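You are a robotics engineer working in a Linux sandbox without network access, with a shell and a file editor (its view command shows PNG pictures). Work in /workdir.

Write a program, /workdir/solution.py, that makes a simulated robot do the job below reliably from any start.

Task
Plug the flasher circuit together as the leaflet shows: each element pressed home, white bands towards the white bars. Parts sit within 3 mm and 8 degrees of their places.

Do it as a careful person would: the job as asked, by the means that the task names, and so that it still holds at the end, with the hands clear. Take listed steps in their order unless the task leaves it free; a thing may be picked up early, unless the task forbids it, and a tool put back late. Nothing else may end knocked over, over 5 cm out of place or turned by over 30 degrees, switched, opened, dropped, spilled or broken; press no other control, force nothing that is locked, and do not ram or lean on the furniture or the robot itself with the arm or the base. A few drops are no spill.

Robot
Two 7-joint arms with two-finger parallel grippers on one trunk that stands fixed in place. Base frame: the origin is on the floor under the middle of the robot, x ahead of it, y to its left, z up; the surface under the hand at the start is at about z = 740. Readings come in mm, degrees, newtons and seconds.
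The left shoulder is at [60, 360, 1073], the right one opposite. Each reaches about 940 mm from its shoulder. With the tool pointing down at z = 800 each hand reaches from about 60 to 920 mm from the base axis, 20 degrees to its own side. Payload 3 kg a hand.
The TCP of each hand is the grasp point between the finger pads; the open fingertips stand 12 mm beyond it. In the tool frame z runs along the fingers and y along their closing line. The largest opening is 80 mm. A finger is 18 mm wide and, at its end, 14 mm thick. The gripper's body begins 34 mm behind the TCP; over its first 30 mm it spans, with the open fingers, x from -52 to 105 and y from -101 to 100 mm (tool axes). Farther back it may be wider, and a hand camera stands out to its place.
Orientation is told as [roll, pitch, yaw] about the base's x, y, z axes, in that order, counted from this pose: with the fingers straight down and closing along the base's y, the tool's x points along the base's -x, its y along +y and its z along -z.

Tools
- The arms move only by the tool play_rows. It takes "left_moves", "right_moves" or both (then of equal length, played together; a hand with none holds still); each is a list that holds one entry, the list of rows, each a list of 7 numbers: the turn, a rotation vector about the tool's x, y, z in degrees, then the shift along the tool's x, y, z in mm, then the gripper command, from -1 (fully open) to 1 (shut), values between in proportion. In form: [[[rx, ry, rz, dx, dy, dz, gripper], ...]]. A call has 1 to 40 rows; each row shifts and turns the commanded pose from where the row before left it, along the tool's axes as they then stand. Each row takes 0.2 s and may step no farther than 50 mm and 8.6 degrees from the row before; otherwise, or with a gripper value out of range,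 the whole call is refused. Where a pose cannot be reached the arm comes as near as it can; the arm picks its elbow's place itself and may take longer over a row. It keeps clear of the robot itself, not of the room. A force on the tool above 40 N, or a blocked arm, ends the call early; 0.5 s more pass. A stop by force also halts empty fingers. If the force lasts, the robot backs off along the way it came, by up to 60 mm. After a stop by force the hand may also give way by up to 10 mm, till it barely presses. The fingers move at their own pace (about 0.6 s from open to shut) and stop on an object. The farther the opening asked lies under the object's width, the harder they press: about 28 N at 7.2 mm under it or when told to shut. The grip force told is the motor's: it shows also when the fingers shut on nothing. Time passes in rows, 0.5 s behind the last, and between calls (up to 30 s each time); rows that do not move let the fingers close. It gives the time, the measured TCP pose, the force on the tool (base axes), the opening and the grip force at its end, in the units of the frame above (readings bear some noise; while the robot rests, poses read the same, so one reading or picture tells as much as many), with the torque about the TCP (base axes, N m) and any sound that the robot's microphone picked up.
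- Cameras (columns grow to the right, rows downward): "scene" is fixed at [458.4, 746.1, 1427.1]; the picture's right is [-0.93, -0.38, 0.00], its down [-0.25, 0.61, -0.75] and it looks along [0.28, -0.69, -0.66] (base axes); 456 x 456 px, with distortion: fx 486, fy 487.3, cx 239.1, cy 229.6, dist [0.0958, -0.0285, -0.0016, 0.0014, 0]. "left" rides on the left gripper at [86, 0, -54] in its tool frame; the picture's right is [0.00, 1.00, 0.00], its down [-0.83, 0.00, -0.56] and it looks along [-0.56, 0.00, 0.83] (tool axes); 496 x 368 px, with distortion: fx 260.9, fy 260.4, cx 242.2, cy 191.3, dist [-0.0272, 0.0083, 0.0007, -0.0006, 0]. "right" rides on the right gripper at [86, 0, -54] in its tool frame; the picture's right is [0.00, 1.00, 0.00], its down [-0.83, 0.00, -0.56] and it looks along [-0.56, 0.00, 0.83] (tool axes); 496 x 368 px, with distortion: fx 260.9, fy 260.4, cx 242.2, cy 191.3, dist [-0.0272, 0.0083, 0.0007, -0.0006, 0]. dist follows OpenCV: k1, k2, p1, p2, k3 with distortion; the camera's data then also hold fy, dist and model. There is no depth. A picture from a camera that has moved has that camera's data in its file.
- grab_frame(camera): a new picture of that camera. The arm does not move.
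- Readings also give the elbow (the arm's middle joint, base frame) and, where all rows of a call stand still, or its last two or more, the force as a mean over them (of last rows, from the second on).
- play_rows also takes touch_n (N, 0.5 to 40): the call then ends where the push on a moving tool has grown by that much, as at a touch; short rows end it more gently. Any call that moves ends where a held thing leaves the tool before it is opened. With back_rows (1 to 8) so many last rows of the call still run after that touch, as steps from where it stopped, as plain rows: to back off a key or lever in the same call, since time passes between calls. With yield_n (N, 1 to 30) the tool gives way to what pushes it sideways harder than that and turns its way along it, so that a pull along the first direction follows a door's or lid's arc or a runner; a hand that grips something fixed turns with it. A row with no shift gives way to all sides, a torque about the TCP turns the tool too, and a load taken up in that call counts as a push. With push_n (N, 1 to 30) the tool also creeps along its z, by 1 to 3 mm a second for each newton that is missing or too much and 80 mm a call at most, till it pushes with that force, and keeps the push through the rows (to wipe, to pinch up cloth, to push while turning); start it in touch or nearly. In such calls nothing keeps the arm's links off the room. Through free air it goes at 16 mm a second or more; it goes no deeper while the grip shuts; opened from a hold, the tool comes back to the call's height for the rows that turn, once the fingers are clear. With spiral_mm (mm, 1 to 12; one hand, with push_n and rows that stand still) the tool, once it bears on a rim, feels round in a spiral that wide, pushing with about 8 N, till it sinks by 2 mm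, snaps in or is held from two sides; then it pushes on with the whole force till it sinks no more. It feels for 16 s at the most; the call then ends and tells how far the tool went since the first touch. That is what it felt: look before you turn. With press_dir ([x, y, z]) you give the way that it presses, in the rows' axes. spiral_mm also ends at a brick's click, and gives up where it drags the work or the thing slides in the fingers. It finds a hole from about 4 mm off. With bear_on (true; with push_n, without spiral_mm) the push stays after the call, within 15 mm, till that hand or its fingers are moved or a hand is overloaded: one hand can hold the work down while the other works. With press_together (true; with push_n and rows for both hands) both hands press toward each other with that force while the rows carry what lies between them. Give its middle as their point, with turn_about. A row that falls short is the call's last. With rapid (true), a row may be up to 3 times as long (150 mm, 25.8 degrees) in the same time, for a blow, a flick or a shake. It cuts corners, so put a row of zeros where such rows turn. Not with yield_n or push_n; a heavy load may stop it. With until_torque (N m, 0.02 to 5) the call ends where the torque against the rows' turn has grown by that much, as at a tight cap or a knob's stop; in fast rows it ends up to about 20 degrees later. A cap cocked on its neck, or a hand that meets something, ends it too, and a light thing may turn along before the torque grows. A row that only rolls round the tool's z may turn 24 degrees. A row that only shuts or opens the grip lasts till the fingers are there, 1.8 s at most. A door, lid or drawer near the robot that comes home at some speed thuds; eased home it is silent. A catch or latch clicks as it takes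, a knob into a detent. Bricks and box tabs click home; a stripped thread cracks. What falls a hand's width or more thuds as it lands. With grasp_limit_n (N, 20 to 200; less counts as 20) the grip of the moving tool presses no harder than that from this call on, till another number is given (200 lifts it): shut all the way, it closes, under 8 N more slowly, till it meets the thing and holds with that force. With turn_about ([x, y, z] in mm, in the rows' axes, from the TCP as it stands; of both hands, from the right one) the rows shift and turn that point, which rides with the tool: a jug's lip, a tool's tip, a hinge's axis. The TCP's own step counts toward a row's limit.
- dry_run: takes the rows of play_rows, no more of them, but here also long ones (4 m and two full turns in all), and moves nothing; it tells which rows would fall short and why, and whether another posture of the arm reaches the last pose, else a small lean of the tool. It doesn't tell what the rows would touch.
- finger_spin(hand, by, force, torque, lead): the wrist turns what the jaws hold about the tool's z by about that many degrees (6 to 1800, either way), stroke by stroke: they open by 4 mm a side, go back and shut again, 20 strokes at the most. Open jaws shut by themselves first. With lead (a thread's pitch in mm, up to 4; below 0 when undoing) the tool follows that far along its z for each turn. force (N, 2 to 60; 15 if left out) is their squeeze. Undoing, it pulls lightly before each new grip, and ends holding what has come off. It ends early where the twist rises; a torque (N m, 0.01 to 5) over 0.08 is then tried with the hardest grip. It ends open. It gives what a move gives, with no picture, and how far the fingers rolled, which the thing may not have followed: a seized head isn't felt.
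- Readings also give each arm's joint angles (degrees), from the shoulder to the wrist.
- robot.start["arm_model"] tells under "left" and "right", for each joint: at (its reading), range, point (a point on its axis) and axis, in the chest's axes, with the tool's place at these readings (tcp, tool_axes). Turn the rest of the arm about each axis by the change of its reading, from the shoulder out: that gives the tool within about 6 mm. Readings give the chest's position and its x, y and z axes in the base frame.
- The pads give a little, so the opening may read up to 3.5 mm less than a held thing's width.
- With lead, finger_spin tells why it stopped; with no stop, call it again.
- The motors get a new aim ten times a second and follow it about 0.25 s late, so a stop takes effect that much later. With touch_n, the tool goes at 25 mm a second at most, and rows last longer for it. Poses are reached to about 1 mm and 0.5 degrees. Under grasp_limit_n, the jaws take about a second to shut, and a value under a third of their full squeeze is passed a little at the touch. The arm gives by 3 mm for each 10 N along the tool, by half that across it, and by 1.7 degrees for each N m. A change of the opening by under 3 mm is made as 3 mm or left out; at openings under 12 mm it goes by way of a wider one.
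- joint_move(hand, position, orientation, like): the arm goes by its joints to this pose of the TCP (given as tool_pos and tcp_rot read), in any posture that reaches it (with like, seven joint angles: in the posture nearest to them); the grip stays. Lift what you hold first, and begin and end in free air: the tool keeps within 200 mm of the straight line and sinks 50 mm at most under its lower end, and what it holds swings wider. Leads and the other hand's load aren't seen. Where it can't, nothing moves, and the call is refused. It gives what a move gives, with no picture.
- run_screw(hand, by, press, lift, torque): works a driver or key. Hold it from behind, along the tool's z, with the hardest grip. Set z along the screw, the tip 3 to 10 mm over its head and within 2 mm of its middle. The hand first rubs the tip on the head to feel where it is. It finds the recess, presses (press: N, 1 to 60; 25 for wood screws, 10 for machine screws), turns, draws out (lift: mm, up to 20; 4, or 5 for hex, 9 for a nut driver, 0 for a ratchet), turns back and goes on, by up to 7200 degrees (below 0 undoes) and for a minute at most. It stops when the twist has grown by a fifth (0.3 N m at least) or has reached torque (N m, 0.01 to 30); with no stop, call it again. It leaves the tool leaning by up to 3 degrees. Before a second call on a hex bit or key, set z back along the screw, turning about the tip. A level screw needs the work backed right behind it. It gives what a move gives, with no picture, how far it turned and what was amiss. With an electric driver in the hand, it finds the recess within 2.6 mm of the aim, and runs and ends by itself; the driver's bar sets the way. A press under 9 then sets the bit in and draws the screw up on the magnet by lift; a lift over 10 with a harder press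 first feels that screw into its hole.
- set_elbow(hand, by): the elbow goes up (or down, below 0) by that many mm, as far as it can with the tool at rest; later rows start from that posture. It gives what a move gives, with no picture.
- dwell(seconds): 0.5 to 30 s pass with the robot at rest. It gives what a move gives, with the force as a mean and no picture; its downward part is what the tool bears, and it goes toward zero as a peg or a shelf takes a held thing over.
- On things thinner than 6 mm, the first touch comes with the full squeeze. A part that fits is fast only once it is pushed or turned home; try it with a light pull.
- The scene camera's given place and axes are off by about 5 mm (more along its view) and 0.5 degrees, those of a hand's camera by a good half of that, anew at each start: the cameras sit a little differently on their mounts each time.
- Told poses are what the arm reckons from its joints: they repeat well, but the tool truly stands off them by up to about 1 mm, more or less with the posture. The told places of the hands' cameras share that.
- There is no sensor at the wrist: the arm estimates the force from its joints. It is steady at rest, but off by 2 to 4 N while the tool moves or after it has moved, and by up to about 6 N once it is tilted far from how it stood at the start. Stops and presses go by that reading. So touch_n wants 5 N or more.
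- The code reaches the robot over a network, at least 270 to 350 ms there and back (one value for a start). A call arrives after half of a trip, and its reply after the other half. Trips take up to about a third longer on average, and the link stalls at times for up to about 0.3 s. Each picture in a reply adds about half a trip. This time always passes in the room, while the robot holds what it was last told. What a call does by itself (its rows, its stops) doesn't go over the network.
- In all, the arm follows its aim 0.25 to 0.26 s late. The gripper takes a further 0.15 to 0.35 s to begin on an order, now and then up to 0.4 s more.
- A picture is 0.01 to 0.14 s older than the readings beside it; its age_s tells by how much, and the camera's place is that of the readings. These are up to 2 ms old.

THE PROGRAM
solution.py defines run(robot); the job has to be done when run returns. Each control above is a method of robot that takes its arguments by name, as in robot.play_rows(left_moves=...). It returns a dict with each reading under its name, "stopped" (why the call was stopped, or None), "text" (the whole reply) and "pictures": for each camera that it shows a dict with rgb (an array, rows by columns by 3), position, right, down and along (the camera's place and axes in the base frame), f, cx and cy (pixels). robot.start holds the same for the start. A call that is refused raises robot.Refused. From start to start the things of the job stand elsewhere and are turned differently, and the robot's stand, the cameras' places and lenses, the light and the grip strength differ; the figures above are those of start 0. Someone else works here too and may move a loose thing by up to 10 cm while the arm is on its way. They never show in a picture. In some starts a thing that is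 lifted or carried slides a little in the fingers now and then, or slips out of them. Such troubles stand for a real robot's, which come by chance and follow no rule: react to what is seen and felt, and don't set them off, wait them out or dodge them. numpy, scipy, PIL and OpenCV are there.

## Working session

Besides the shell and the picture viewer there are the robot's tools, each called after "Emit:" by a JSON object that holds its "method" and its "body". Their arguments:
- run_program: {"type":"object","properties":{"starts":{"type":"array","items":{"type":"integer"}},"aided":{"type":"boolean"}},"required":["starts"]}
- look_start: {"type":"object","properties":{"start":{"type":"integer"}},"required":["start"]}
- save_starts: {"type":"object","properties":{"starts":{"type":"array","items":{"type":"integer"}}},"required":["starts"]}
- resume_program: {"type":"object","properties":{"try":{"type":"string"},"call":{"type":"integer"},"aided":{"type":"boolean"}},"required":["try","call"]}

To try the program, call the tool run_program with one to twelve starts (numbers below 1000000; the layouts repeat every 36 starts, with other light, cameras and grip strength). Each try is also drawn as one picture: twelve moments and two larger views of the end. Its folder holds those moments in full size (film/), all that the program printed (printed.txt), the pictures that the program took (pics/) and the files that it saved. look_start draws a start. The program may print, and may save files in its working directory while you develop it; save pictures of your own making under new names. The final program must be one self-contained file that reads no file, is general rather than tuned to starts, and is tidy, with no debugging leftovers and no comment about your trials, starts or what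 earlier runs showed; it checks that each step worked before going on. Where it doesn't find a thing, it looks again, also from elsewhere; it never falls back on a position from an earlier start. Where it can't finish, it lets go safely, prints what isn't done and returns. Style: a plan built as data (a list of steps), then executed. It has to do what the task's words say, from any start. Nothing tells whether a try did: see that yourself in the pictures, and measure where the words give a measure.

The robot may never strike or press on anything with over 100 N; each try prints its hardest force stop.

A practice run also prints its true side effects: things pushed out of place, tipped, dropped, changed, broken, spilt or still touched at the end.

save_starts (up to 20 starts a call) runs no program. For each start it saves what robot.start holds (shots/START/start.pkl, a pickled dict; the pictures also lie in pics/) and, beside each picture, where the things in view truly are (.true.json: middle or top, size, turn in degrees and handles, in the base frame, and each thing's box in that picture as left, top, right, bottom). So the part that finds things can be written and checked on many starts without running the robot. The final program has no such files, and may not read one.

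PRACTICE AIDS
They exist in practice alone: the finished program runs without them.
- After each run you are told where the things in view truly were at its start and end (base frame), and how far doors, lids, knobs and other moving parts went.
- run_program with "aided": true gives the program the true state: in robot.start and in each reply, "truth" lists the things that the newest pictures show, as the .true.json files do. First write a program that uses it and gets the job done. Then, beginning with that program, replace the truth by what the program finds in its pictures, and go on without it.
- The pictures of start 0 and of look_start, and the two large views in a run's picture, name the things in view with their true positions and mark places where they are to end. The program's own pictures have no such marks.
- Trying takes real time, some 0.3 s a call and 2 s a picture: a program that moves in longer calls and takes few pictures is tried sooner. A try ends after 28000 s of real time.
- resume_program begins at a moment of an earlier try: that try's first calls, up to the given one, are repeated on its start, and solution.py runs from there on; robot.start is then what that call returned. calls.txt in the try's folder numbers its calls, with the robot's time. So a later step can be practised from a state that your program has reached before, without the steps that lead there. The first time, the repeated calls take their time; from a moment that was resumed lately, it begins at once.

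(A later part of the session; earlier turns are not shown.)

Emit:
{"method": "run_program", "body": {"starts": [9,10,29,1,11]}}

```text
start 9: the program ran to its end; ended at 89 s after 53 calls; force stops 0; side effects: fl cap1 is still touched; picture: runs/019_start9/film.png
truly, at the start (base frame, mm): supply block middle [622.0, 191.0, 764.0], turned -3.0 degrees; fuse element middle [626.0, -275.0, 766.0], turned 90.0 degrees; key element middle [507.0, 119.0, 755.0], turned -144.0 degrees; diode element middle [594.0, -423.0, 749.0], turned 0.0 degrees; small resistor element middle [514.0, 22.0, 755.0], turned 162.0 degrees; small resistor element middle [680.0, -242.0, 755.0], turned 93.0 degrees; large resistor element middle [779.0, 80.0, 755.0], turned 135.0 degrees; large resistor element middle [638.0, -321.0, 755.0], turned -89.0 degrees; red lamp element middle [458.0, -385.0, 749.0], turned -59.0 degrees; green lamp element middle [626.0, 125.0, 768.0], turned -90.0 degrees; capacitor element middle [715.0, 200.0, 768.0], turned 89.0 degrees; capacitor element middle [753.0, -244.0, 755.0], turned 85.0 degrees; transistor element middle [787.0, -400.0, 755.0], turned -83.0 degrees; transistor element middle [792.0, -163.0, 755.0], turned 84.0 degrees; link plug middle [682.0, 236.0, 752.0], turned -81.0 degrees; link plug middle [428.0, -214.0, 746.0], turned 137.0 degrees
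truly, at the end (base frame, mm): supply block middle [621.0, 190.0, 764.0], turned -3.0 degrees; fuse element middle [626.0, -275.0, 766.0], turned 90.0 degrees; key element middle [506.0, 118.0, 755.0], turned -144.0 degrees; diode element middle [594.0, -423.0, 749.0], turned 0.0 degrees; small resistor element middle [513.0, 21.0, 755.0], turned 161.0 degrees; small resistor element middle [680.0, -242.0, 755.0], turned 96.0 degrees; large resistor element middle [779.0, 81.0, 755.0], turned 133.0 degrees; large resistor element middle [638.0, -321.0, 755.0], turned -87.0 degrees; red lamp element middle [458.0, -385.0, 749.0], turned -59.0 degrees; green lamp element middle [626.0, 125.0, 768.0], turned -90.0 degrees; capacitor element middle [714.0, 200.0, 767.0], turned 90.0 degrees; capacitor element middle [753.0, -243.0, 755.0], turned 85.0 degrees; transistor element middle [787.0, -400.0, 755.0], turned -82.0 degrees; transistor element middle [792.0, -163.0, 755.0], turned 79.0 degrees; link plug middle [682.0, 236.0, 752.0], turned -81.0 degrees; link plug middle [428.0, -214.0, 746.0], turned 137.0 degrees
free fit up [-0.02 -0.02  1.  ] 1.103680633934792 0.1060754389582072
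at [ 64.62 275.53  -0.04] [ 0.02  1.   -0.  ] 1.1075962686665246 0.09245773044101147
left (0, 0, -1, 0)
round [-0.3  1.2 -0.8] [-0.2  -0.33  0.15]
gap 35.3 [-2.7  1.4  3.8] [ 0.06 -0.18  0.02]
2 2.5 [-0.8  0.8  1.4] [ 0.05 -0.2   0.07] 35.3
4 4.3 [ 2.   0.9 -0.2] [-0.16  0.03  0.16] 35.3
6 6.1 [ 0.9  7.  -3.2] [ 0.24 -0.02  0.18] 35.3
9 8.8 [ 1.2  2.6 -0.9] [ 0.06 -0.18  0.17] 35.0
14 16.8 [0.1 2.8 3.8] [-0.18 -0.34 -0.01] 17.5
20 18.1 [ 2.1 -0.3 -4.2] [-0.12 -0.22 -0.09] 16.7

start 10: the program ran to its end; ended at 87 s after 52 calls; force stops 0; side effects: fl fuse is still touched; picture: runs/019_start10/film.png
truly, at the start (base frame, mm): supply block middle [702.0, 213.0, 760.0], turned -65.0 degrees; fuse element middle [708.0, -225.0, 766.0], turned -179.0 degrees; key element middle [522.0, -56.0, 755.0], turned -79.0 degrees; diode element middle [652.0, -272.0, 755.0], turned 6.0 degrees; small resistor element middle [480.0, 271.0, 752.0], turned -180.0 degrees; small resistor element middle [789.0, -147.0, 755.0], turned -146.0 degrees; large resistor element middle [793.0, 170.0, 765.0], turned -133.0 degrees; large resistor element middle [738.0, -360.0, 755.0], turned -107.0 degrees; red lamp element middle [583.0, -189.0, 755.0], turned -139.0 degrees; green lamp element middle [698.0, 147.0, 755.0], turned -5.0 degrees; capacitor element middle [598.0, 214.0, 755.0], turned 12.0 degrees; capacitor element middle [768.0, -225.0, 767.0], turned 0.0 degrees; transistor element middle [832.0, -348.0, 753.0], turned 0.0 degrees; transistor element middle [788.0, 117.0, 755.0], turned -99.0 degrees; link plug middle [806.0, 302.0, 752.0], turned -64.0 degrees; link plug middle [472.0, -155.0, 746.0], turned 179.0 degrees
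truly, at the end (base frame, mm): supply block middle [702.0, 213.0, 759.0], turned -65.0 degrees; fuse element middle [708.0, -225.0, 766.0], turned -180.0 degrees; key element middle [522.0, -56.0, 755.0], turned -79.0 degrees; diode element middle [651.0, -272.0, 755.0], turned 6.0 degrees; small resistor element middle [479.0, 271.0, 752.0], turned -180.0 degrees; small resistor element middle [789.0, -147.0, 755.0], turned -144.0 degrees; large resistor element middle [793.0, 169.0, 765.0], turned -133.0 degrees; large resistor element middle [738.0, -360.0, 755.0], turned -107.0 degrees; red lamp element middle [583.0, -189.0, 755.0], turned -135.0 degrees; green lamp element middle [698.0, 146.0, 755.0], turned -8.0 degrees; capacitor element middle [598.0, 214.0, 755.0], turned 12.0 degrees; capacitor element middle [768.0, -225.0, 767.0], turned 0.0 degrees; transistor element middle [832.0, -348.0, 753.0], turned 0.0 degrees; transistor element middle [788.0, 116.0, 755.0], turned -95.0 degrees; link plug middle [806.0, 301.0, 752.0], turned -64.0 degrees; link plug middle [472.0, -155.0, 746.0], turned 179.0 degrees
free fit up [0. 0. 1.] 0.8551682845780076 0.05034738992671611
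at [  58.22 -199.8    -0.66] [-0.02  1.   -0.01] 0.8549971242125859 0.06019720090703906
right (0, 0, -1, 0)
round [0.4 0.8 1. ] [-0.22  0.04  0.12]
gap 35.3 [-1.3  0.4  5.3] [-0.21  0.07 -0.21]
2 2.7 [0.7 0.8 2.8] [-0.21  0.02 -0.21] 35.3
4 4.1 [ 0.5  1.3 -1.8] [-0.35  0.04  0.  ] 35.3
6 6.1 [-0.9  1.4 -0.1] [-0.13  0.1   0.05] 35.0
9 8.3 [ 0.2  0.  -1.1] [ 0.07 -0.11 -0.18] 35.0
14 14.4 [0.7 0.3 0.7] [ 0.02 -0.02 -0.05] 25.7
20 20.4 [0.1 0.4 0.9] [-0.03  0.08  0.06] 0.0

start 29: the program ran to its end; ended at 83 s after 52 calls; force stops 1, the hardest at 40 N; side effects: none; picture: runs/019_start29/film.png
truly, at the start (base frame, mm): supply block middle [887.0, 283.0, 759.0], turned -107.0 degrees; fuse element middle [676.0, -175.0, 766.0], turned 90.0 degrees; key element middle [551.0, 252.0, 755.0], turned 34.0 degrees; diode element middle [831.0, -295.0, 755.0], turned -100.0 degrees; small resistor element middle [464.0, 10.0, 749.0], turned -25.0 degrees; small resistor element middle [781.0, -175.0, 765.0], turned -1.0 degrees; large resistor element middle [835.0, 182.0, 755.0], turned 97.0 degrees; large resistor element middle [740.0, -305.0, 755.0], turned -95.0 degrees; red lamp element middle [487.0, -233.0, 749.0], turned 13.0 degrees; green lamp element middle [676.0, 225.0, 768.0], turned -90.0 degrees; capacitor element middle [674.0, 266.0, 755.0], turned -150.0 degrees; capacitor element middle [833.0, 73.0, 755.0], turned -89.0 degrees; transistor element middle [690.0, -318.0, 754.0], turned -90.0 degrees; transistor element middle [794.0, 255.0, 755.0], turned -100.0 degrees; link plug middle [853.0, 338.0, 752.0], turned -7.0 degrees; link plug middle [543.0, -21.0, 750.0], turned 23.0 degrees
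truly, at the end (base frame, mm): supply block middle [887.0, 283.0, 759.0], turned -107.0 degrees; fuse element middle [675.0, -175.0, 766.0], turned 90.0 degrees; diode element middle [830.0, -296.0, 755.0], turned -100.0 degrees; small resistor element middle [780.0, -176.0, 765.0], turned 0.0 degrees; large resistor element middle [835.0, 181.0, 755.0], turned 97.0 degrees; large resistor element middle [739.0, -305.0, 755.0], turned -95.0 degrees; green lamp element middle [676.0, 224.0, 768.0], turned -90.0 degrees; capacitor element middle [674.0, 266.0, 755.0], turned -150.0 degrees; capacitor element middle [833.0, 72.0, 755.0], turned -89.0 degrees; transistor element middle [689.0, -319.0, 754.0], turned -90.0 degrees; transistor element middle [793.0, 254.0, 755.0], turned -100.0 degrees; link plug middle [853.0, 338.0, 752.0], turned -7.0 degrees; link plug middle [543.0, -22.0, 750.0], turned 23.0 degrees; flasher work board middle [710.0, 24.0, 750.0], turned -90.0 degrees; flasher plug board middle [700.0, 24.0, 758.0], turned -90.0 degrees; flasher leaflet middle [980.0, 25.0, 873.0], turned -90.0 degrees
free fit up [-0.    0.02  1.  ] 1.3365757381597634 0.216536628235463
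at [  80.8  -199.96    0.06] [ 0.02  1.   -0.  ] 1.3300955508358554 0.19086347897595224
right (0, 0, -1, 0)
round [-0.4  0.3 -0.5] [-0.22 -0.06  0.45]
gap 35.0 [-2.  -0.6  2.9] [-0.21  0.2   0.35]
2 2.8 [ 1.9 -0.3 -0.3] [-0.09  0.18  0.27] 35.0
4 4.1 [ 1.8 -0.8  0.1] [-0.05  0.18  0.31] 35.0
6 5.8 [-1.4 -0.6 -1.1] [ 0.09 -0.19  0.15] 35.2
9 8.4 [-2.3 -9.9  3.4] [-1.45  0.07 -0.11] 34.9
14 14.1 [ 2.6 -0.3  0. ] [-0.03  0.19  0.04] 16.3
20 15.0 [ 4.   0.1 -9.4] [ 0.04 -0.03  0.15] 8.8

start 1: the program ran to its end; ended at 88 s after 52 calls; force stops 0; side effects: fl npn1 is still touched; picture: runs/019_start1/film.png
truly, at the start (base frame, mm): supply block middle [861.0, 216.0, 760.0], turned -41.0 degrees; fuse element middle [727.0, -192.0, 755.0], turned -107.0 degrees; key element middle [584.0, 149.0, 752.0], turned -170.0 degrees; diode element middle [800.0, -374.0, 752.0], turned -155.0 degrees; small resistor element middle [587.0, 12.0, 753.0], turned -158.0 degrees; small resistor element middle [794.0, -225.0, 765.0], turned -90.0 degrees; large resistor element middle [792.0, 142.0, 755.0], turned 121.0 degrees; large resistor element middle [727.0, -260.0, 755.0], turned -54.0 degrees; red lamp element middle [617.0, -180.0, 755.0], turned 91.0 degrees; green lamp element middle [726.0, 175.0, 768.0], turned -90.0 degrees; capacitor element middle [729.0, 222.0, 755.0], turned 95.0 degrees; capacitor element middle [882.0, 40.0, 755.0], turned 85.0 degrees; transistor element middle [826.0, -310.0, 767.0], turned 177.0 degrees; transistor element middle [893.0, 120.0, 755.0], turned -144.0 degrees; link plug middle [727.0, 285.0, 752.0], turned 120.0 degrees; link plug middle [593.0, 99.0, 750.0], turned 40.0 degrees
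truly, at the end (base frame, mm): fuse element middle [727.0, -191.0, 755.0], turned -94.0 degrees; key element middle [584.0, 149.0, 752.0], turned -170.0 degrees; diode element middle [797.0, -381.0, 750.0], turned -166.0 degrees; small resistor element middle [588.0, 12.0, 749.0], turned 21.0 degrees; small resistor element middle [794.0, -224.0, 765.0], turned -89.0 degrees; large resistor element middle [792.0, 143.0, 755.0], turned 120.0 degrees; large resistor element middle [727.0, -259.0, 755.0], turned -54.0 degrees; red lamp element middle [617.0, -180.0, 755.0], turned 94.0 degrees; capacitor element middle [882.0, 40.0, 755.0], turned 85.0 degrees; transistor element middle [826.0, -309.0, 779.0], turned 177.0 degrees; link plug middle [592.0, 99.0, 750.0], turned 40.0 degrees; shirt basket middle [740.0, -510.0, 772.0], turned -90.0 degrees; orange club t-shirt middle [750.0, -520.0, 779.0], its own corners (two of the hem, then the upper outer ends) [[774.0, -561.0, 745.0], [737.0, -522.0, 745.0], [778.0, -409.0, 745.0], [782.0, -489.0, 745.0]], the middle of its top edge [769.0, -498.0, 811.0], 16% lying open; flasher work board middle [760.0, -25.0, 750.0], turned -90.0 degrees; flasher plug board middle [750.0, -25.0, 758.0], turned -90.0 degrees; flasher leaflet middle [1030.0, -25.0, 873.0], turned -90.0 degrees
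free fit up [ 0.04 -0.    1.  ] 0.8155508490564616 0.3309525832265755
at [  75.49 -284.03    0.32] [ 0.04  1.   -0.03] 0.46407191473931103 -0.60140429190894
right (0, 0, -1, 0)
round [ 0.  -0.8  1.3] [-0.08 -0.04  0.01]
gap 35.1 [-0.8 -2.6  1.2] [-0.1   0.07  0.02]
2 0.8 [ 0.  -2.5 -1.1] [-0.11  0.04  0.02] 35.1
4 1.6 [ 0.9 -2.3 -2.6] [-0.13  0.05  0.01] 35.1
6 2.5 [ 0.4 -2.2 -2.8] [-0.14  0.02  0.02] 35.1
9 4.6 [-2.6 -1.6 -9.7] [-0.17  0.13  0.04] 35.1
14 20.6 [ 0.7 -0.1 -0.7] [ 0.03 -0.05  0.14] 35.1
20 19.0 [ 1.3 -0.1 -1.3] [-0.01  0.03  0.16] 35.1

start 11: the program ran to its end; ended at 89 s after 54 calls; force stops 0; side effects: fl npn2 is still touched; picture: runs/019_start11/film.png
truly, at the start (base frame, mm): supply block middle [771.0, 436.0, 760.0], turned -167.0 degrees; fuse element middle [676.0, -75.0, 766.0], turned 90.0 degrees; key element middle [467.0, 294.0, 749.0], turned -74.0 degrees; diode element middle [744.0, -150.0, 765.0], turned -180.0 degrees; small resistor element middle [587.0, 410.0, 765.0], turned -8.0 degrees; small resistor element middle [766.0, -67.0, 765.0], turned -161.0 degrees; large resistor element middle [744.0, 325.0, 765.0], turned -90.0 degrees; large resistor element middle [748.0, -226.0, 756.0], turned -100.0 degrees; red lamp element middle [618.0, -205.0, 755.0], turned -69.0 degrees; green lamp element middle [841.0, 219.0, 755.0], turned -32.0 degrees; capacitor element middle [684.0, 364.0, 755.0], turned -174.0 degrees; capacitor element middle [838.0, 14.0, 755.0], turned 102.0 degrees; transistor element middle [704.0, -196.0, 755.0], turned -173.0 degrees; transistor element middle [819.0, 315.0, 767.0], turned -3.0 degrees; link plug middle [685.0, 436.0, 752.0], turned -89.0 degrees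; link plug middle [538.0, 188.0, 750.0], turned -21.0 degrees
truly, at the end (base frame, mm): supply block middle [771.0, 436.0, 760.0], turned -169.0 degrees; fuse element middle [676.0, -75.0, 766.0], turned 90.0 degrees; key element middle [467.0, 294.0, 749.0], turned -74.0 degrees; diode element middle [744.0, -150.0, 765.0], turned -180.0 degrees; small resistor element middle [587.0, 410.0, 765.0], turned -8.0 degrees; small resistor element middle [766.0, -67.0, 765.0], turned -161.0 degrees; large resistor element middle [744.0, 325.0, 765.0], turned -90.0 degrees; red lamp element middle [618.0, -205.0, 755.0], turned -68.0 degrees; green lamp element middle [841.0, 219.0, 755.0], turned -21.0 degrees; capacitor element middle [684.0, 364.0, 755.0], turned -174.0 degrees; capacitor element middle [838.0, 14.0, 755.0], turned 102.0 degrees; transistor element middle [704.0, -196.0, 755.0], turned -177.0 degrees; transistor element middle [819.0, 315.0, 777.0], turned -3.0 degrees; link plug middle [685.0, 436.0, 752.0], turned -89.0 degrees; link plug middle [538.0, 188.0, 750.0], turned -21.0 degrees; flasher work board middle [710.0, 125.0, 750.0], turned -90.0 degrees
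free fit up [0.07 0.01 1.  ] 0.86918697178236 0.27496437558953923
at [119.2  189.41   0.14] [0.04 1.   0.01] 0.8768355738568638 0.24492714348898958
left (0, 0, 1, 0)
round [ 1.  -1.6  0.6] [0.11 0.32 0.35]
gap 35.4 [ 0.6 -1.   0.4] [0.09 0.36 0.25]
2 0.9 [ 0.2 -1.2 -3.4] [0.06 0.37 0.28] 35.4
4 2.1 [ 0.1 -1.3 -5. ] [0.02 0.37 0.27] 35.4
6 3.8 [ 0.4 -1.3 -6.2] [0.01 0.38 0.28] 35.4
9 6.0 [-0.2 -1.2 -8.8] [-0.02  0.38  0.26] 35.4
14 9.7 [ -0.6  -1.3 -12.1] [-0.05  0.42  0.29] 35.4
20 26.3 [ 1.  -1.  -0.1] [0.25 0.13 0.06] 35.4
```

```bash
cd /workdir; python - <<'EOF'
import cv2,numpy as np
cv2.imwrite('v/a.png',np.vstack([cv2.imread(f'v/w{s}.png')[:270] for s in (9,10,29,11)]))
EOF
tail -22 runs/019_start9/calls.txt
```

```text
32 55.5 s joint_move
33 55.9 s grab_frame
34 58.3 s play_rows
35 64.9 s joint_move
36 68.4 s play_rows
37 70.1 s play_rows
38 70.5 s grab_frame
39 71.8 s play_rows
40 73.2 s play_rows
41 74.3 s play_rows
42 75.7 s play_rows
43 77.0 s play_rows
44 78.5 s play_rows
45 79.5 s play_rows
46 81.0 s play_rows
47 81.4 s grab_frame
48 82.6 s play_rows
49 84.1 s play_rows
50 85.2 s play_rows
51 86.6 s play_rows
52 87.0 s grab_frame
53 88.7 s play_rows
```

View /workdir/v/a.png

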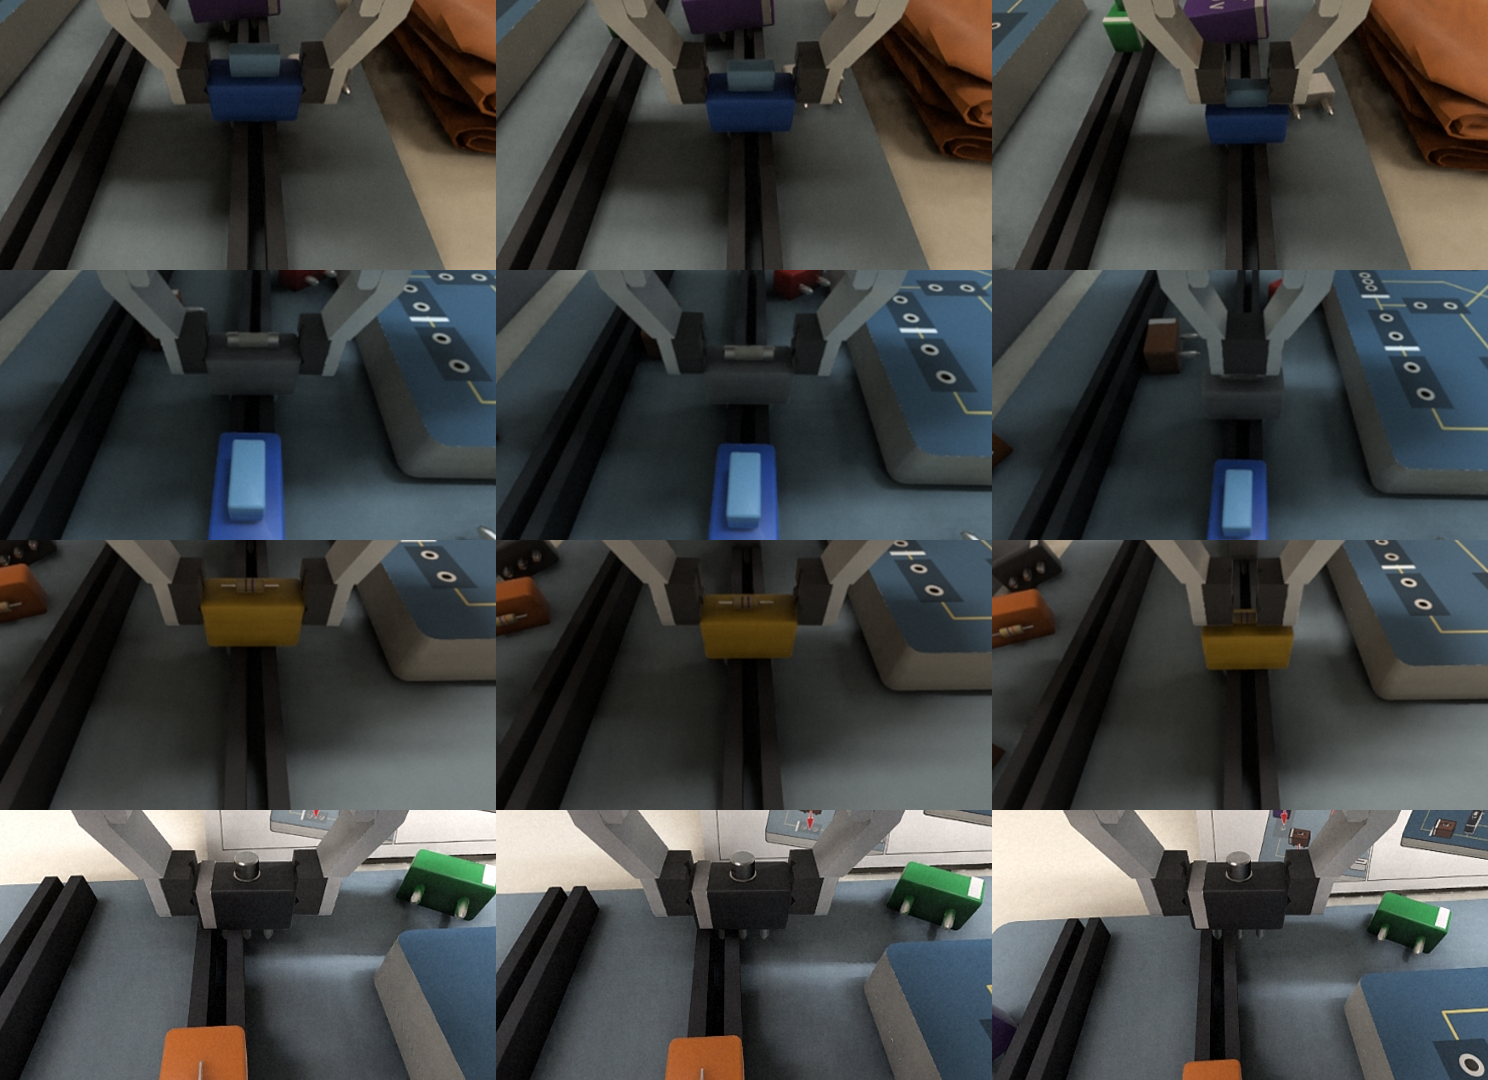

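```bash
cd /workdir; wc -l src/*.py; cat src/10_base.py src/15_kit.py
```

```text
  274 src/10_base.py
  105 src/15_kit.py
  101 src/20_board.py
  407 src/30_sight.py
  319 src/40_plan.py
  126 src/50_arms.py
  491 src/60_job.py
 1823 total
"""Plugs the flasher circuit together in the leaflet's order.

The hand cameras are calibrated on the board's sockets, every element is found by fitting its
shape to several pictures, and a small planner chooses how to bring it upright into the hand
that reaches its place: directly, from hand to hand, or by way of the free table.
Lengths are in mm; poses are 4 x 4 matrices in the base frame.
"""
from dataclasses import dataclass, replace
from functools import cache
from itertools import product

import cv2
import numpy as np
from scipy.optimize import least_squares
from scipy.spatial.transform import Rotation

# ---------------------------------------------------------------- poses

X, Y, Z = np.eye(3)
DOWN = np.diag([-1.0, 1.0, -1.0])


class Trouble(Exception):
    """A step did not go as it should."""


def pose(rot=None, at=(0, 0, 0)):
    out = np.eye(4)
    if rot is not None:
        out[:3, :3] = rot
    out[:3, 3] = at
    return out


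def shift(*at):
    return pose(None, np.ravel(at))


def turn(axis, degrees):
    return pose(Rotation.from_rotvec(np.asarray(axis) * degrees, degrees=True).as_matrix())


def nudge(step):
    """The pose for a shift (mm) and a rotation vector (degrees)."""
    return pose(cv2.Rodrigues(np.radians(step[3:6]))[0], step[:3])


def difference(a, b):
    """The step, in a's axes, that leads from pose a to pose b."""
    d = inv(a) @ b
    return np.r_[d[:3, 3], Rotation.from_matrix(d[:3, :3]).as_rotvec(degrees=True)]


def within(a, b, mm, degrees):
    """Are these poses no farther apart than that?"""
    step = difference(a, b)
    return norm(step[:3]) < mm and norm(step[3:]) < degrees


def inv(T):
    return np.linalg.inv(T)


def apply(T, points):
    return points @ T[..., :3, :3].swapaxes(-1, -2) + (T[..., None, :3, 3] if T.ndim > 2 else T[:3, 3])


def unit(v):
    return v / (np.linalg.norm(v, axis=-1, keepdims=True) + 1e-12)


def tool_pose(at, rpy):
    return pose(Rotation.from_euler("xyz", rpy, degrees=True).as_matrix() @ DOWN, at)


def norm(v):
    return np.linalg.norm(v, axis=-1)


# ---------------------------------------------------------------- boxes
# A box is the 4 x 4 matrix that maps the cube from -1 to 1 onto it.

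CORNERS = np.array([[i, j, k] for i in (-1, 1) for j in (-1, 1) for k in (-1, 1)], float)


def box(*spans):
    """The box with these (from, to) spans in x, y and z; one number spans both ways."""
    spans = np.array([(-s, s) if np.isscalar(s) else s for s in spans], float)
    return pose(np.diag(np.ptp(spans, axis=1) / 2), spans.mean(1))


def lowest(poses, shape):
    """The height of the lowest corner of the shape (some boxes) in these poses."""
    return apply(poses, apply(shape, CORNERS).reshape(-1, 3))[..., 2].min(-1)


def gaps(a, b):
    """How far boxes a and b (broadcast against each other) are apart at least; below 0 they overlap."""
    a, b = np.broadcast_arrays(a, b)
    sides_a, sides_b = a[..., :3, :3].swapaxes(-1, -2), b[..., :3, :3].swapaxes(-1, -2)
    both = np.concatenate([sides_a, sides_b], -2)
    crossed = np.cross(sides_a[..., :, None, :], sides_b[..., None, :, :]).reshape(*a.shape[:-2], 9, 3)
    axes = unit(np.concatenate([both, crossed + 1e-6 * sides_a[..., [0] * 9, :]], -2))
    apart = abs(axes @ (a[..., :3, 3:] - b[..., :3, 3:]))[..., 0]
    return (apart - abs(axes @ both.swapaxes(-1, -2)).sum(-1)).max(-1)


def clearance(poses, shape, obstacles, enough=10.0):
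    """How far the shape (some boxes) stays from the obstacles in each of these poses, up to enough."""
    moved, out = poses[:, None] @ shape, np.full(len(poses), enough)
    if not moved.size:
        return out
    middle, reach = moved[..., :3, 3], abs(moved[..., :3, :3]).sum(-1)
    low, high = middle - reach - enough, middle + reach + enough
    least, most = low.min((0, 1)), high.max((0, 1))
    for obstacle in obstacles:
        centre, size = obstacle[:3, 3], abs(obstacle[:3, :3]).sum(-1)
        if (least < centre + size).all() and (most > centre - size).all():
            n, m = np.nonzero(((low < centre + size) & (high > centre - size)).all(-1))
            np.minimum.at(out, n, gaps(moved[n, m], obstacle))
    return out


def cast(origin, rays, boxes):
    """For each ray the distance to the first box that it meets, and that box's index (-1: none)."""
    depth, index = np.full(rays.shape[:-1], 1e4, np.float32), np.full(rays.shape[:-1], -1)
    flat = np.moveaxis(rays, -1, 0).astype(np.float32)
    for k, back in enumerate(inv(boxes).astype(np.float32)):
        near, far = np.float32(0), depth
        for start, row in zip(apply(back, np.float32(origin)), back[:3, :3]):
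            pace = 1 / (np.tensordot(row, flat, 1) + np.float32(1e-12))
            near, far = np.maximum(near, -start * pace - abs(pace)), np.minimum(far, -start * pace + abs(pace))
        hit = near < far
        depth[hit], index[hit] = near[hit], k
    return depth, index


# ---------------------------------------------------------------- the arms' kinematics

class Chain:
    """An arm's joints, from the model that the robot gives. Works on many postures at once."""

    def __init__(self, start, side):
        model = start["arm_model"][side]
        chest = pose(np.array(start["chest axes"]).T, start["chest position"])
        self.zero = np.radians(model["at"])
        self.low, self.high = np.radians(model["range"]).T
        self.axes = unit(np.array(model["axis"]) @ chest[:3, :3].T)
        self.points = apply(chest, np.array(model["point"]))
        self.tool = chest @ pose(Rotation.from_matrix(np.array(model["tool_axes"]).T).as_matrix(), model["tcp"])
        self.cross = np.array([np.cross(np.eye(3), a) for a in self.axes])
        self.sense = np.sign(self.axes[0, 2])

    def forward(self, q):
        """Tool poses, joint axes and joint places."""
        rot, at, axes, points = np.tile(np.eye(3), (len(q), 1, 1)), np.zeros((len(q), 3)), [], []
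        for j, K in enumerate(self.cross):
            angle = (q[:, j] - self.zero[j])[:, None, None]
            points.append(rot @ self.points[j] + at)
            axes.append(rot @ self.axes[j])
            rot = rot @ (np.eye(3) + np.sin(angle) * K + (1 - np.cos(angle)) * (K @ K))
            at = points[-1] - rot @ self.points[j]
        T = np.tile(np.eye(4), (len(q), 1, 1))
        T[:, :3, :3], T[:, :3, 3] = rot, at
        return T @ self.tool, np.stack(axes, 1), np.stack(points, 1)

    def follow(self, q, goals, rounds=8, ease=0.0):
        """Goes from postures q to the goals by least joint motion; ease relaxes the elbow too."""
        low, high = self.low + np.radians([4, 4, 4, 27, 4, 6, 4]), self.high - np.radians([4, 4, 4, 16, 4, 4, 4])
        for k in range(rounds + 1):
            T, axes, points = self.forward(q)
            spin = Rotation.from_matrix(goals[:, :3, :3] @ T[:, :3, :3].swapaxes(1, 2)).as_rotvec()
            error = np.c_[(goals[:, :3, 3] - T[:, :3, 3]) / 300, spin]
            if k == rounds:
                return q, norm(error) < 0.002
            J = np.concatenate([np.cross(axes, T[:, None, :3, 3] - points) / 300, axes], 2)
            pull = np.zeros_like(q)
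            if k < rounds - 6:
                edge = np.clip(low + 0.35 - q, 0, None) - np.clip(q - high + 0.35, 0, None)
                pull = ease * (2 * edge * [1, 1, 1, 0, 1, 1, 1] - q * [0, 0, 0.6, 0, 0.1, 0, 0])
            want = error - np.einsum("nji,nj->ni", J, pull)
            gain = np.linalg.solve(J.swapaxes(1, 2) @ J + 1e-4 * np.eye(6), want[..., None])
            step = (J @ gain)[..., 0] + pull
            step /= np.maximum(1, abs(step).max(1, keepdims=True) / 0.35)
            q = np.clip(q + step, low, high)

    def solve(self, goals):
        """An easy posture for each goal, and its strain (inf where it is out of reach)."""
        goals = np.asarray(goals).reshape(-1, 4, 4)
        if not len(goals):
            return np.zeros((0, 7)), np.zeros(0)
        out = goals[:, :3, 3] - 150 * goals[:, :3, 2] - self.points[0]
        q = np.tile(np.radians([0.0, 25, 0, 110, 0, 55, 0]), (len(goals), 1))
        q[:, 0] = self.sense * np.arctan2(out[:, 1], out[:, 0])
        rest = self.forward(q)[0][:, :3, :3].swapaxes(1, 2) @ goals[:, :3, :3]
        q[:, 6] = np.arctan2(rest[:, 1, 0] - rest[:, 0, 1], rest[:, 0, 0] + rest[:, 1, 1])
        q[:, 6] *= np.sign(self.axes[6] @ self.tool[:3, 2])
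        middle = (self.low[6] + self.high[6]) / 2
        q[:, 6] = (q[:, 6] - middle + np.pi) % (2 * np.pi) - np.pi + middle
        other = q.copy()
        other[:, 6] -= 2 * np.pi * np.sign(q[:, 6] - middle)
        q, reached = self.follow(np.clip(np.r_[q, other], self.low, self.high), np.r_[goals, goals], 30, 0.5)
        strain = np.where(reached, self.strain(q), np.inf).reshape(2, -1)
        best = strain.argmin(0) * len(goals) + np.arange(len(goals))
        return q[best], strain.ravel()[best]

    def overreach(self, tools):
        """By about how much the arm is too short for these tool poses, whatever its last joint's range."""
        upper, lower = norm(np.diff(self.points[[0, 3, 5]], axis=0))
        behind = (self.tool[:3, 3] - self.points[5]) @ self.tool[:3, 2]
        beside = norm(np.cross(self.tool[:3, 3] - self.points[5], self.tool[:3, 2]))
        out = tools[:, :3, 3] - behind * tools[:, :3, 2] - self.points[0]
        return np.hypot((out * tools[:, :3, 2]).sum(1), norm(np.cross(out, tools[:, :3, 2])) - beside) - (upper + lower - 4)

    def balls(self, q):
        """Balls (middles and radii) that fill the arm from the elbow to the flange."""
        T, _, points = self.forward(q)
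        forearm = [points[:, 3] + share * (points[:, 5] - points[:, 3]) for share in (0, 0.25, 0.5, 0.75, 1)]
        wrist = [T[:, :3, 3] - back * T[:, :3, 2] for back in (215, 170, 125)]
        return np.stack(forearm + wrist, 1), np.array([80, 70, 70, 75, 65, 58, 58, 55])

    def room(self, q, obstacles):
        """How far the arm stays from these boxes in each posture."""
        middles, radii = self.balls(q)
        half = norm(obstacles[:, :3, :3].swapaxes(1, 2))
        local = apply(inv(obstacles), middles.reshape(-1, 3)) * half[:, None]
        return (norm(np.maximum(abs(local) - half[:, None], 0)).min(0).reshape(middles.shape[:2]) - radii).min(1)

    def strain(self, q):
        room = np.degrees(np.minimum(q - self.low - np.radians([0, 0, 0, 24, 0, 0, 0]), self.high - q))
        return (np.clip(1 - room / 30, 0, None) ** 2).sum(1) + 0.1 * q[:, 2] ** 2


# ---------------------------------------------------------------- pictures

MOUNT = pose(np.array([[0, 1, 0], [-0.8276, 0, -0.5613], [-0.5613, 0, 0.8276]]).T, (86, 0, -54))


class View:
    """A picture, freed of distortion, with the camera's pose as told and as calibrated."""

    def __init__(self, picture):
        self.focal = np.array([picture["f"], picture.get("fy", picture["f"])], float)
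        self.centre = np.array([picture["cx"], picture["cy"]], float)
        self.size = np.array(np.shape(picture["rgb"])[1::-1])
        K = np.r_[np.c_[np.diag(self.focal), self.centre], [Z]]
        maps = cv2.initUndistortRectifyMap(K, np.array(picture.get("dist", np.zeros(5)), float), None, K,
                                           tuple(map(int, self.size)), cv2.CV_32FC1)
        self.rgb = cv2.remap(np.ascontiguousarray(picture["rgb"], np.uint8), *maps, cv2.INTER_CUBIC,
                             borderMode=cv2.BORDER_REPLICATE)
        self.camera = pose(np.array([picture[k] for k in ("right", "down", "along")]).T, picture["position"])
        self.tool = None
        self.hands = np.zeros((0, 4, 4))

    def project(self, points, camera=None):
        camera = self.camera if camera is None else camera
        local = (points - camera[:3, 3]) @ camera[:3, :3]
        return local[..., :2] / np.maximum(local[..., 2:], 1.0) * self.focal + self.centre

    def rays(self, pixels):
        flat = (pixels - self.centre) / self.focal
        return unit(flat @ self.camera[:3, :2].T + self.camera[:3, 2])

    def inside(self, pixels, border=2):
        return ((pixels >= border) & (pixels <= self.size - 1 - border)).all(-1)


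def sample(image, pixels, mode=cv2.INTER_LINEAR):
    """The image's values at pixel places of any shape."""
    flat = pixels.reshape(-1, 2).astype(np.float32)
    count = len(flat)
    flat = np.r_[flat, np.zeros((-count % 512, 2), np.float32)].reshape(-1, 512, 2)
    values = cv2.remap(image, flat, None, mode, borderMode=cv2.BORDER_REPLICATE)
    return values.reshape(-1, *image.shape[2:])[:count].reshape(pixels.shape[:-1] + image.shape[2:])


# ---------------------------------------------------------------- the gripper

SIDES = ("left", "right")
OTHER = dict(zip(SIDES, SIDES[::-1]))
OUTWARD = dict(zip(SIDES, (1, -1)))
STROKE = 60.0
FINGER = np.array([box(9, (0, 15), (-10, 12)), box(10, (0, 19), (-22, -10)), box(11, (0, 26), (-36, -22))])
PALM = np.array([box(21, 104, (-60, -33)), box(32, 104, (-100, -60)), box((-55, -28), 19, (-84, -42)),
                 box((20, 80), 13, (-100, -60)), shift(90, 0, -66) @ turn(Y, -31) @ box(14, 14, 19)])


def fingers(gap):
    """Both fingers in the tool's frame, for one opening or several."""
    one = FINGER + np.multiply.outer(gap, np.outer([0, 0.5, 0, 0], [0, 0, 0, 1]))[..., None, :, :]
    return np.concatenate([one, np.diag([-1.0, -1, 1, 1]) @ one], -3)


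def gripper(gap, stroke=0.0):
    """The whole hand, or the room that it needs to come so far along its fingers."""
    both = fingers(gap)
    boxes = np.concatenate([both, np.broadcast_to(PALM, (*both.shape[:-3], *PALM.shape))], -3)
    boxes[..., :-1, 2, 2] += stroke / 2
    boxes[..., :-1, 2, 3] -= stroke / 2
    return boxes


def bite(gap):
    """The room that the hand needs to come round a thing and to shut on it."""
    boxes = gripper(gap, STROKE)
    for tip, sign in ((0, 1), (len(FINGER), -1)):
        boxes[..., tip, 1, 1] += sign * gap / 4
        boxes[..., tip, 1, 3] -= sign * gap / 4
    return boxes


# ---------------------------------------------------------------- the kit

PIN = 13.0


@dataclass(frozen=True, eq=False)
class Kind:
    """An element's looks. Its frame lies in the body's middle: x towards the band, z away from the pins."""
    name: str
    colour: tuple
    cap: tuple = (0, 0, 0)
    banded: bool = False
    size: tuple = (36, 18, 18)
    pins: tuple = (-9.5, 9.5)

    @property
    def half(self):
        return np.array(self.size) / 2

    @property
    def body(self):
        return box(*self.half)

    @property
    def boxes(self):
        top = self.half[2]
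        cap = [box(self.cap[0] / 2, self.cap[1] / 2, (top, top + self.cap[2]))] if self.cap[2] else []
        return np.array([self.body, box(11.5, 2, (-top - PIN, -top))] + cap)


LINK = Kind("link", (230, 228, 223), (20, 2, 0), size=(31, 12, 18))
YELLOW = Kind("yellow resistor", (240, 199, 76), (20, 4, 4))
ORANGE = Kind("orange resistor", (238, 142, 66), (20, 4, 4))
CAPACITOR = Kind("capacitor", (74, 117, 203), (18, 7, 9))
TRANSISTOR = Kind("transistor", (65, 65, 64), (8, 8, 7), True, pins=(-9.5, 0, 9.5))
RED = Kind("red lamp", (205, 72, 64), (8, 8, 10), True)
GREEN = Kind("green lamp", (86, 180, 105), (8, 8, 10), True)
KEY = Kind("key", (72, 157, 153), (11, 11, 7))
FUSE = Kind("fuse", (168, 174, 176), (20, 5, 5))
SUPPLY = Kind("supply", (113, 80, 146), banded=True, size=(54, 28, 20))
DIODE = Kind("diode", (137, 95, 69), (20, 4, 4), True)

# The leaflet's steps: what goes where on the board (x ahead, y to the left), and which way its band points.
LEAFLET = [
    (LINK, 80, -45, 90), (LINK, -78, -45, 90),
    (YELLOW, 48, 25, 0), (YELLOW, 48, -115, 0),
    (ORANGE, 48, -22, 0), (ORANGE, 48, -68, 0),
    (CAPACITOR, -22, -10, 90), (CAPACITOR, -22, -80, 90),
    (TRANSISTOR, -54, 25, 0), (TRANSISTOR, -54, -115, 0),
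    (RED, 2, 25, 0), (GREEN, 2, -115, 0),
    (KEY, 78, 70, 90), (FUSE, 48, 112, 0),
    (SUPPLY, -14, 112, 0), (DIODE, -78, 70, 90),
]
KINDS = list(dict.fromkeys(kind for kind, *_ in LEAFLET))
SOCKETS = np.array([apply(shift(x, y, 0) @ turn(Z, yaw), pin * X) for kind, x, y, yaw in LEAFLET for pin in kind.pins])

# What stands round the board, in the board's frame (its origin is the middle of its top).
BOARD_TOP, TABLE, MAT = 770.0, -30.0, -24.0
SURROUNDINGS = [
    ("table", box((-430, 700), 1200, (-130, TABLE))),
    ("mat", box((-150, 170), 340, (-130, MAT))),
    ("board", box(98, 140, (-130, 0))),
    *[("rail", box((-126.5, 153.5), (y + d - 3, y + d + 3), (-60, -10))) for y in (-275, -200, 200, 275) for d in (-5.5, 5.5)],
    ("leaflet", shift(182, 0, TABLE) @ turn(Y, 25) @ box((0, 10), 209, (0, 325))),
    ("leaflet", box((215, 330), 209, (TABLE, 30))),
    ("cloth", box((-150, 95), (368, 700), (TABLE, -2))),
    ("tray", box((-152, 133), (-620, -371), (TABLE, 42))),
]
```

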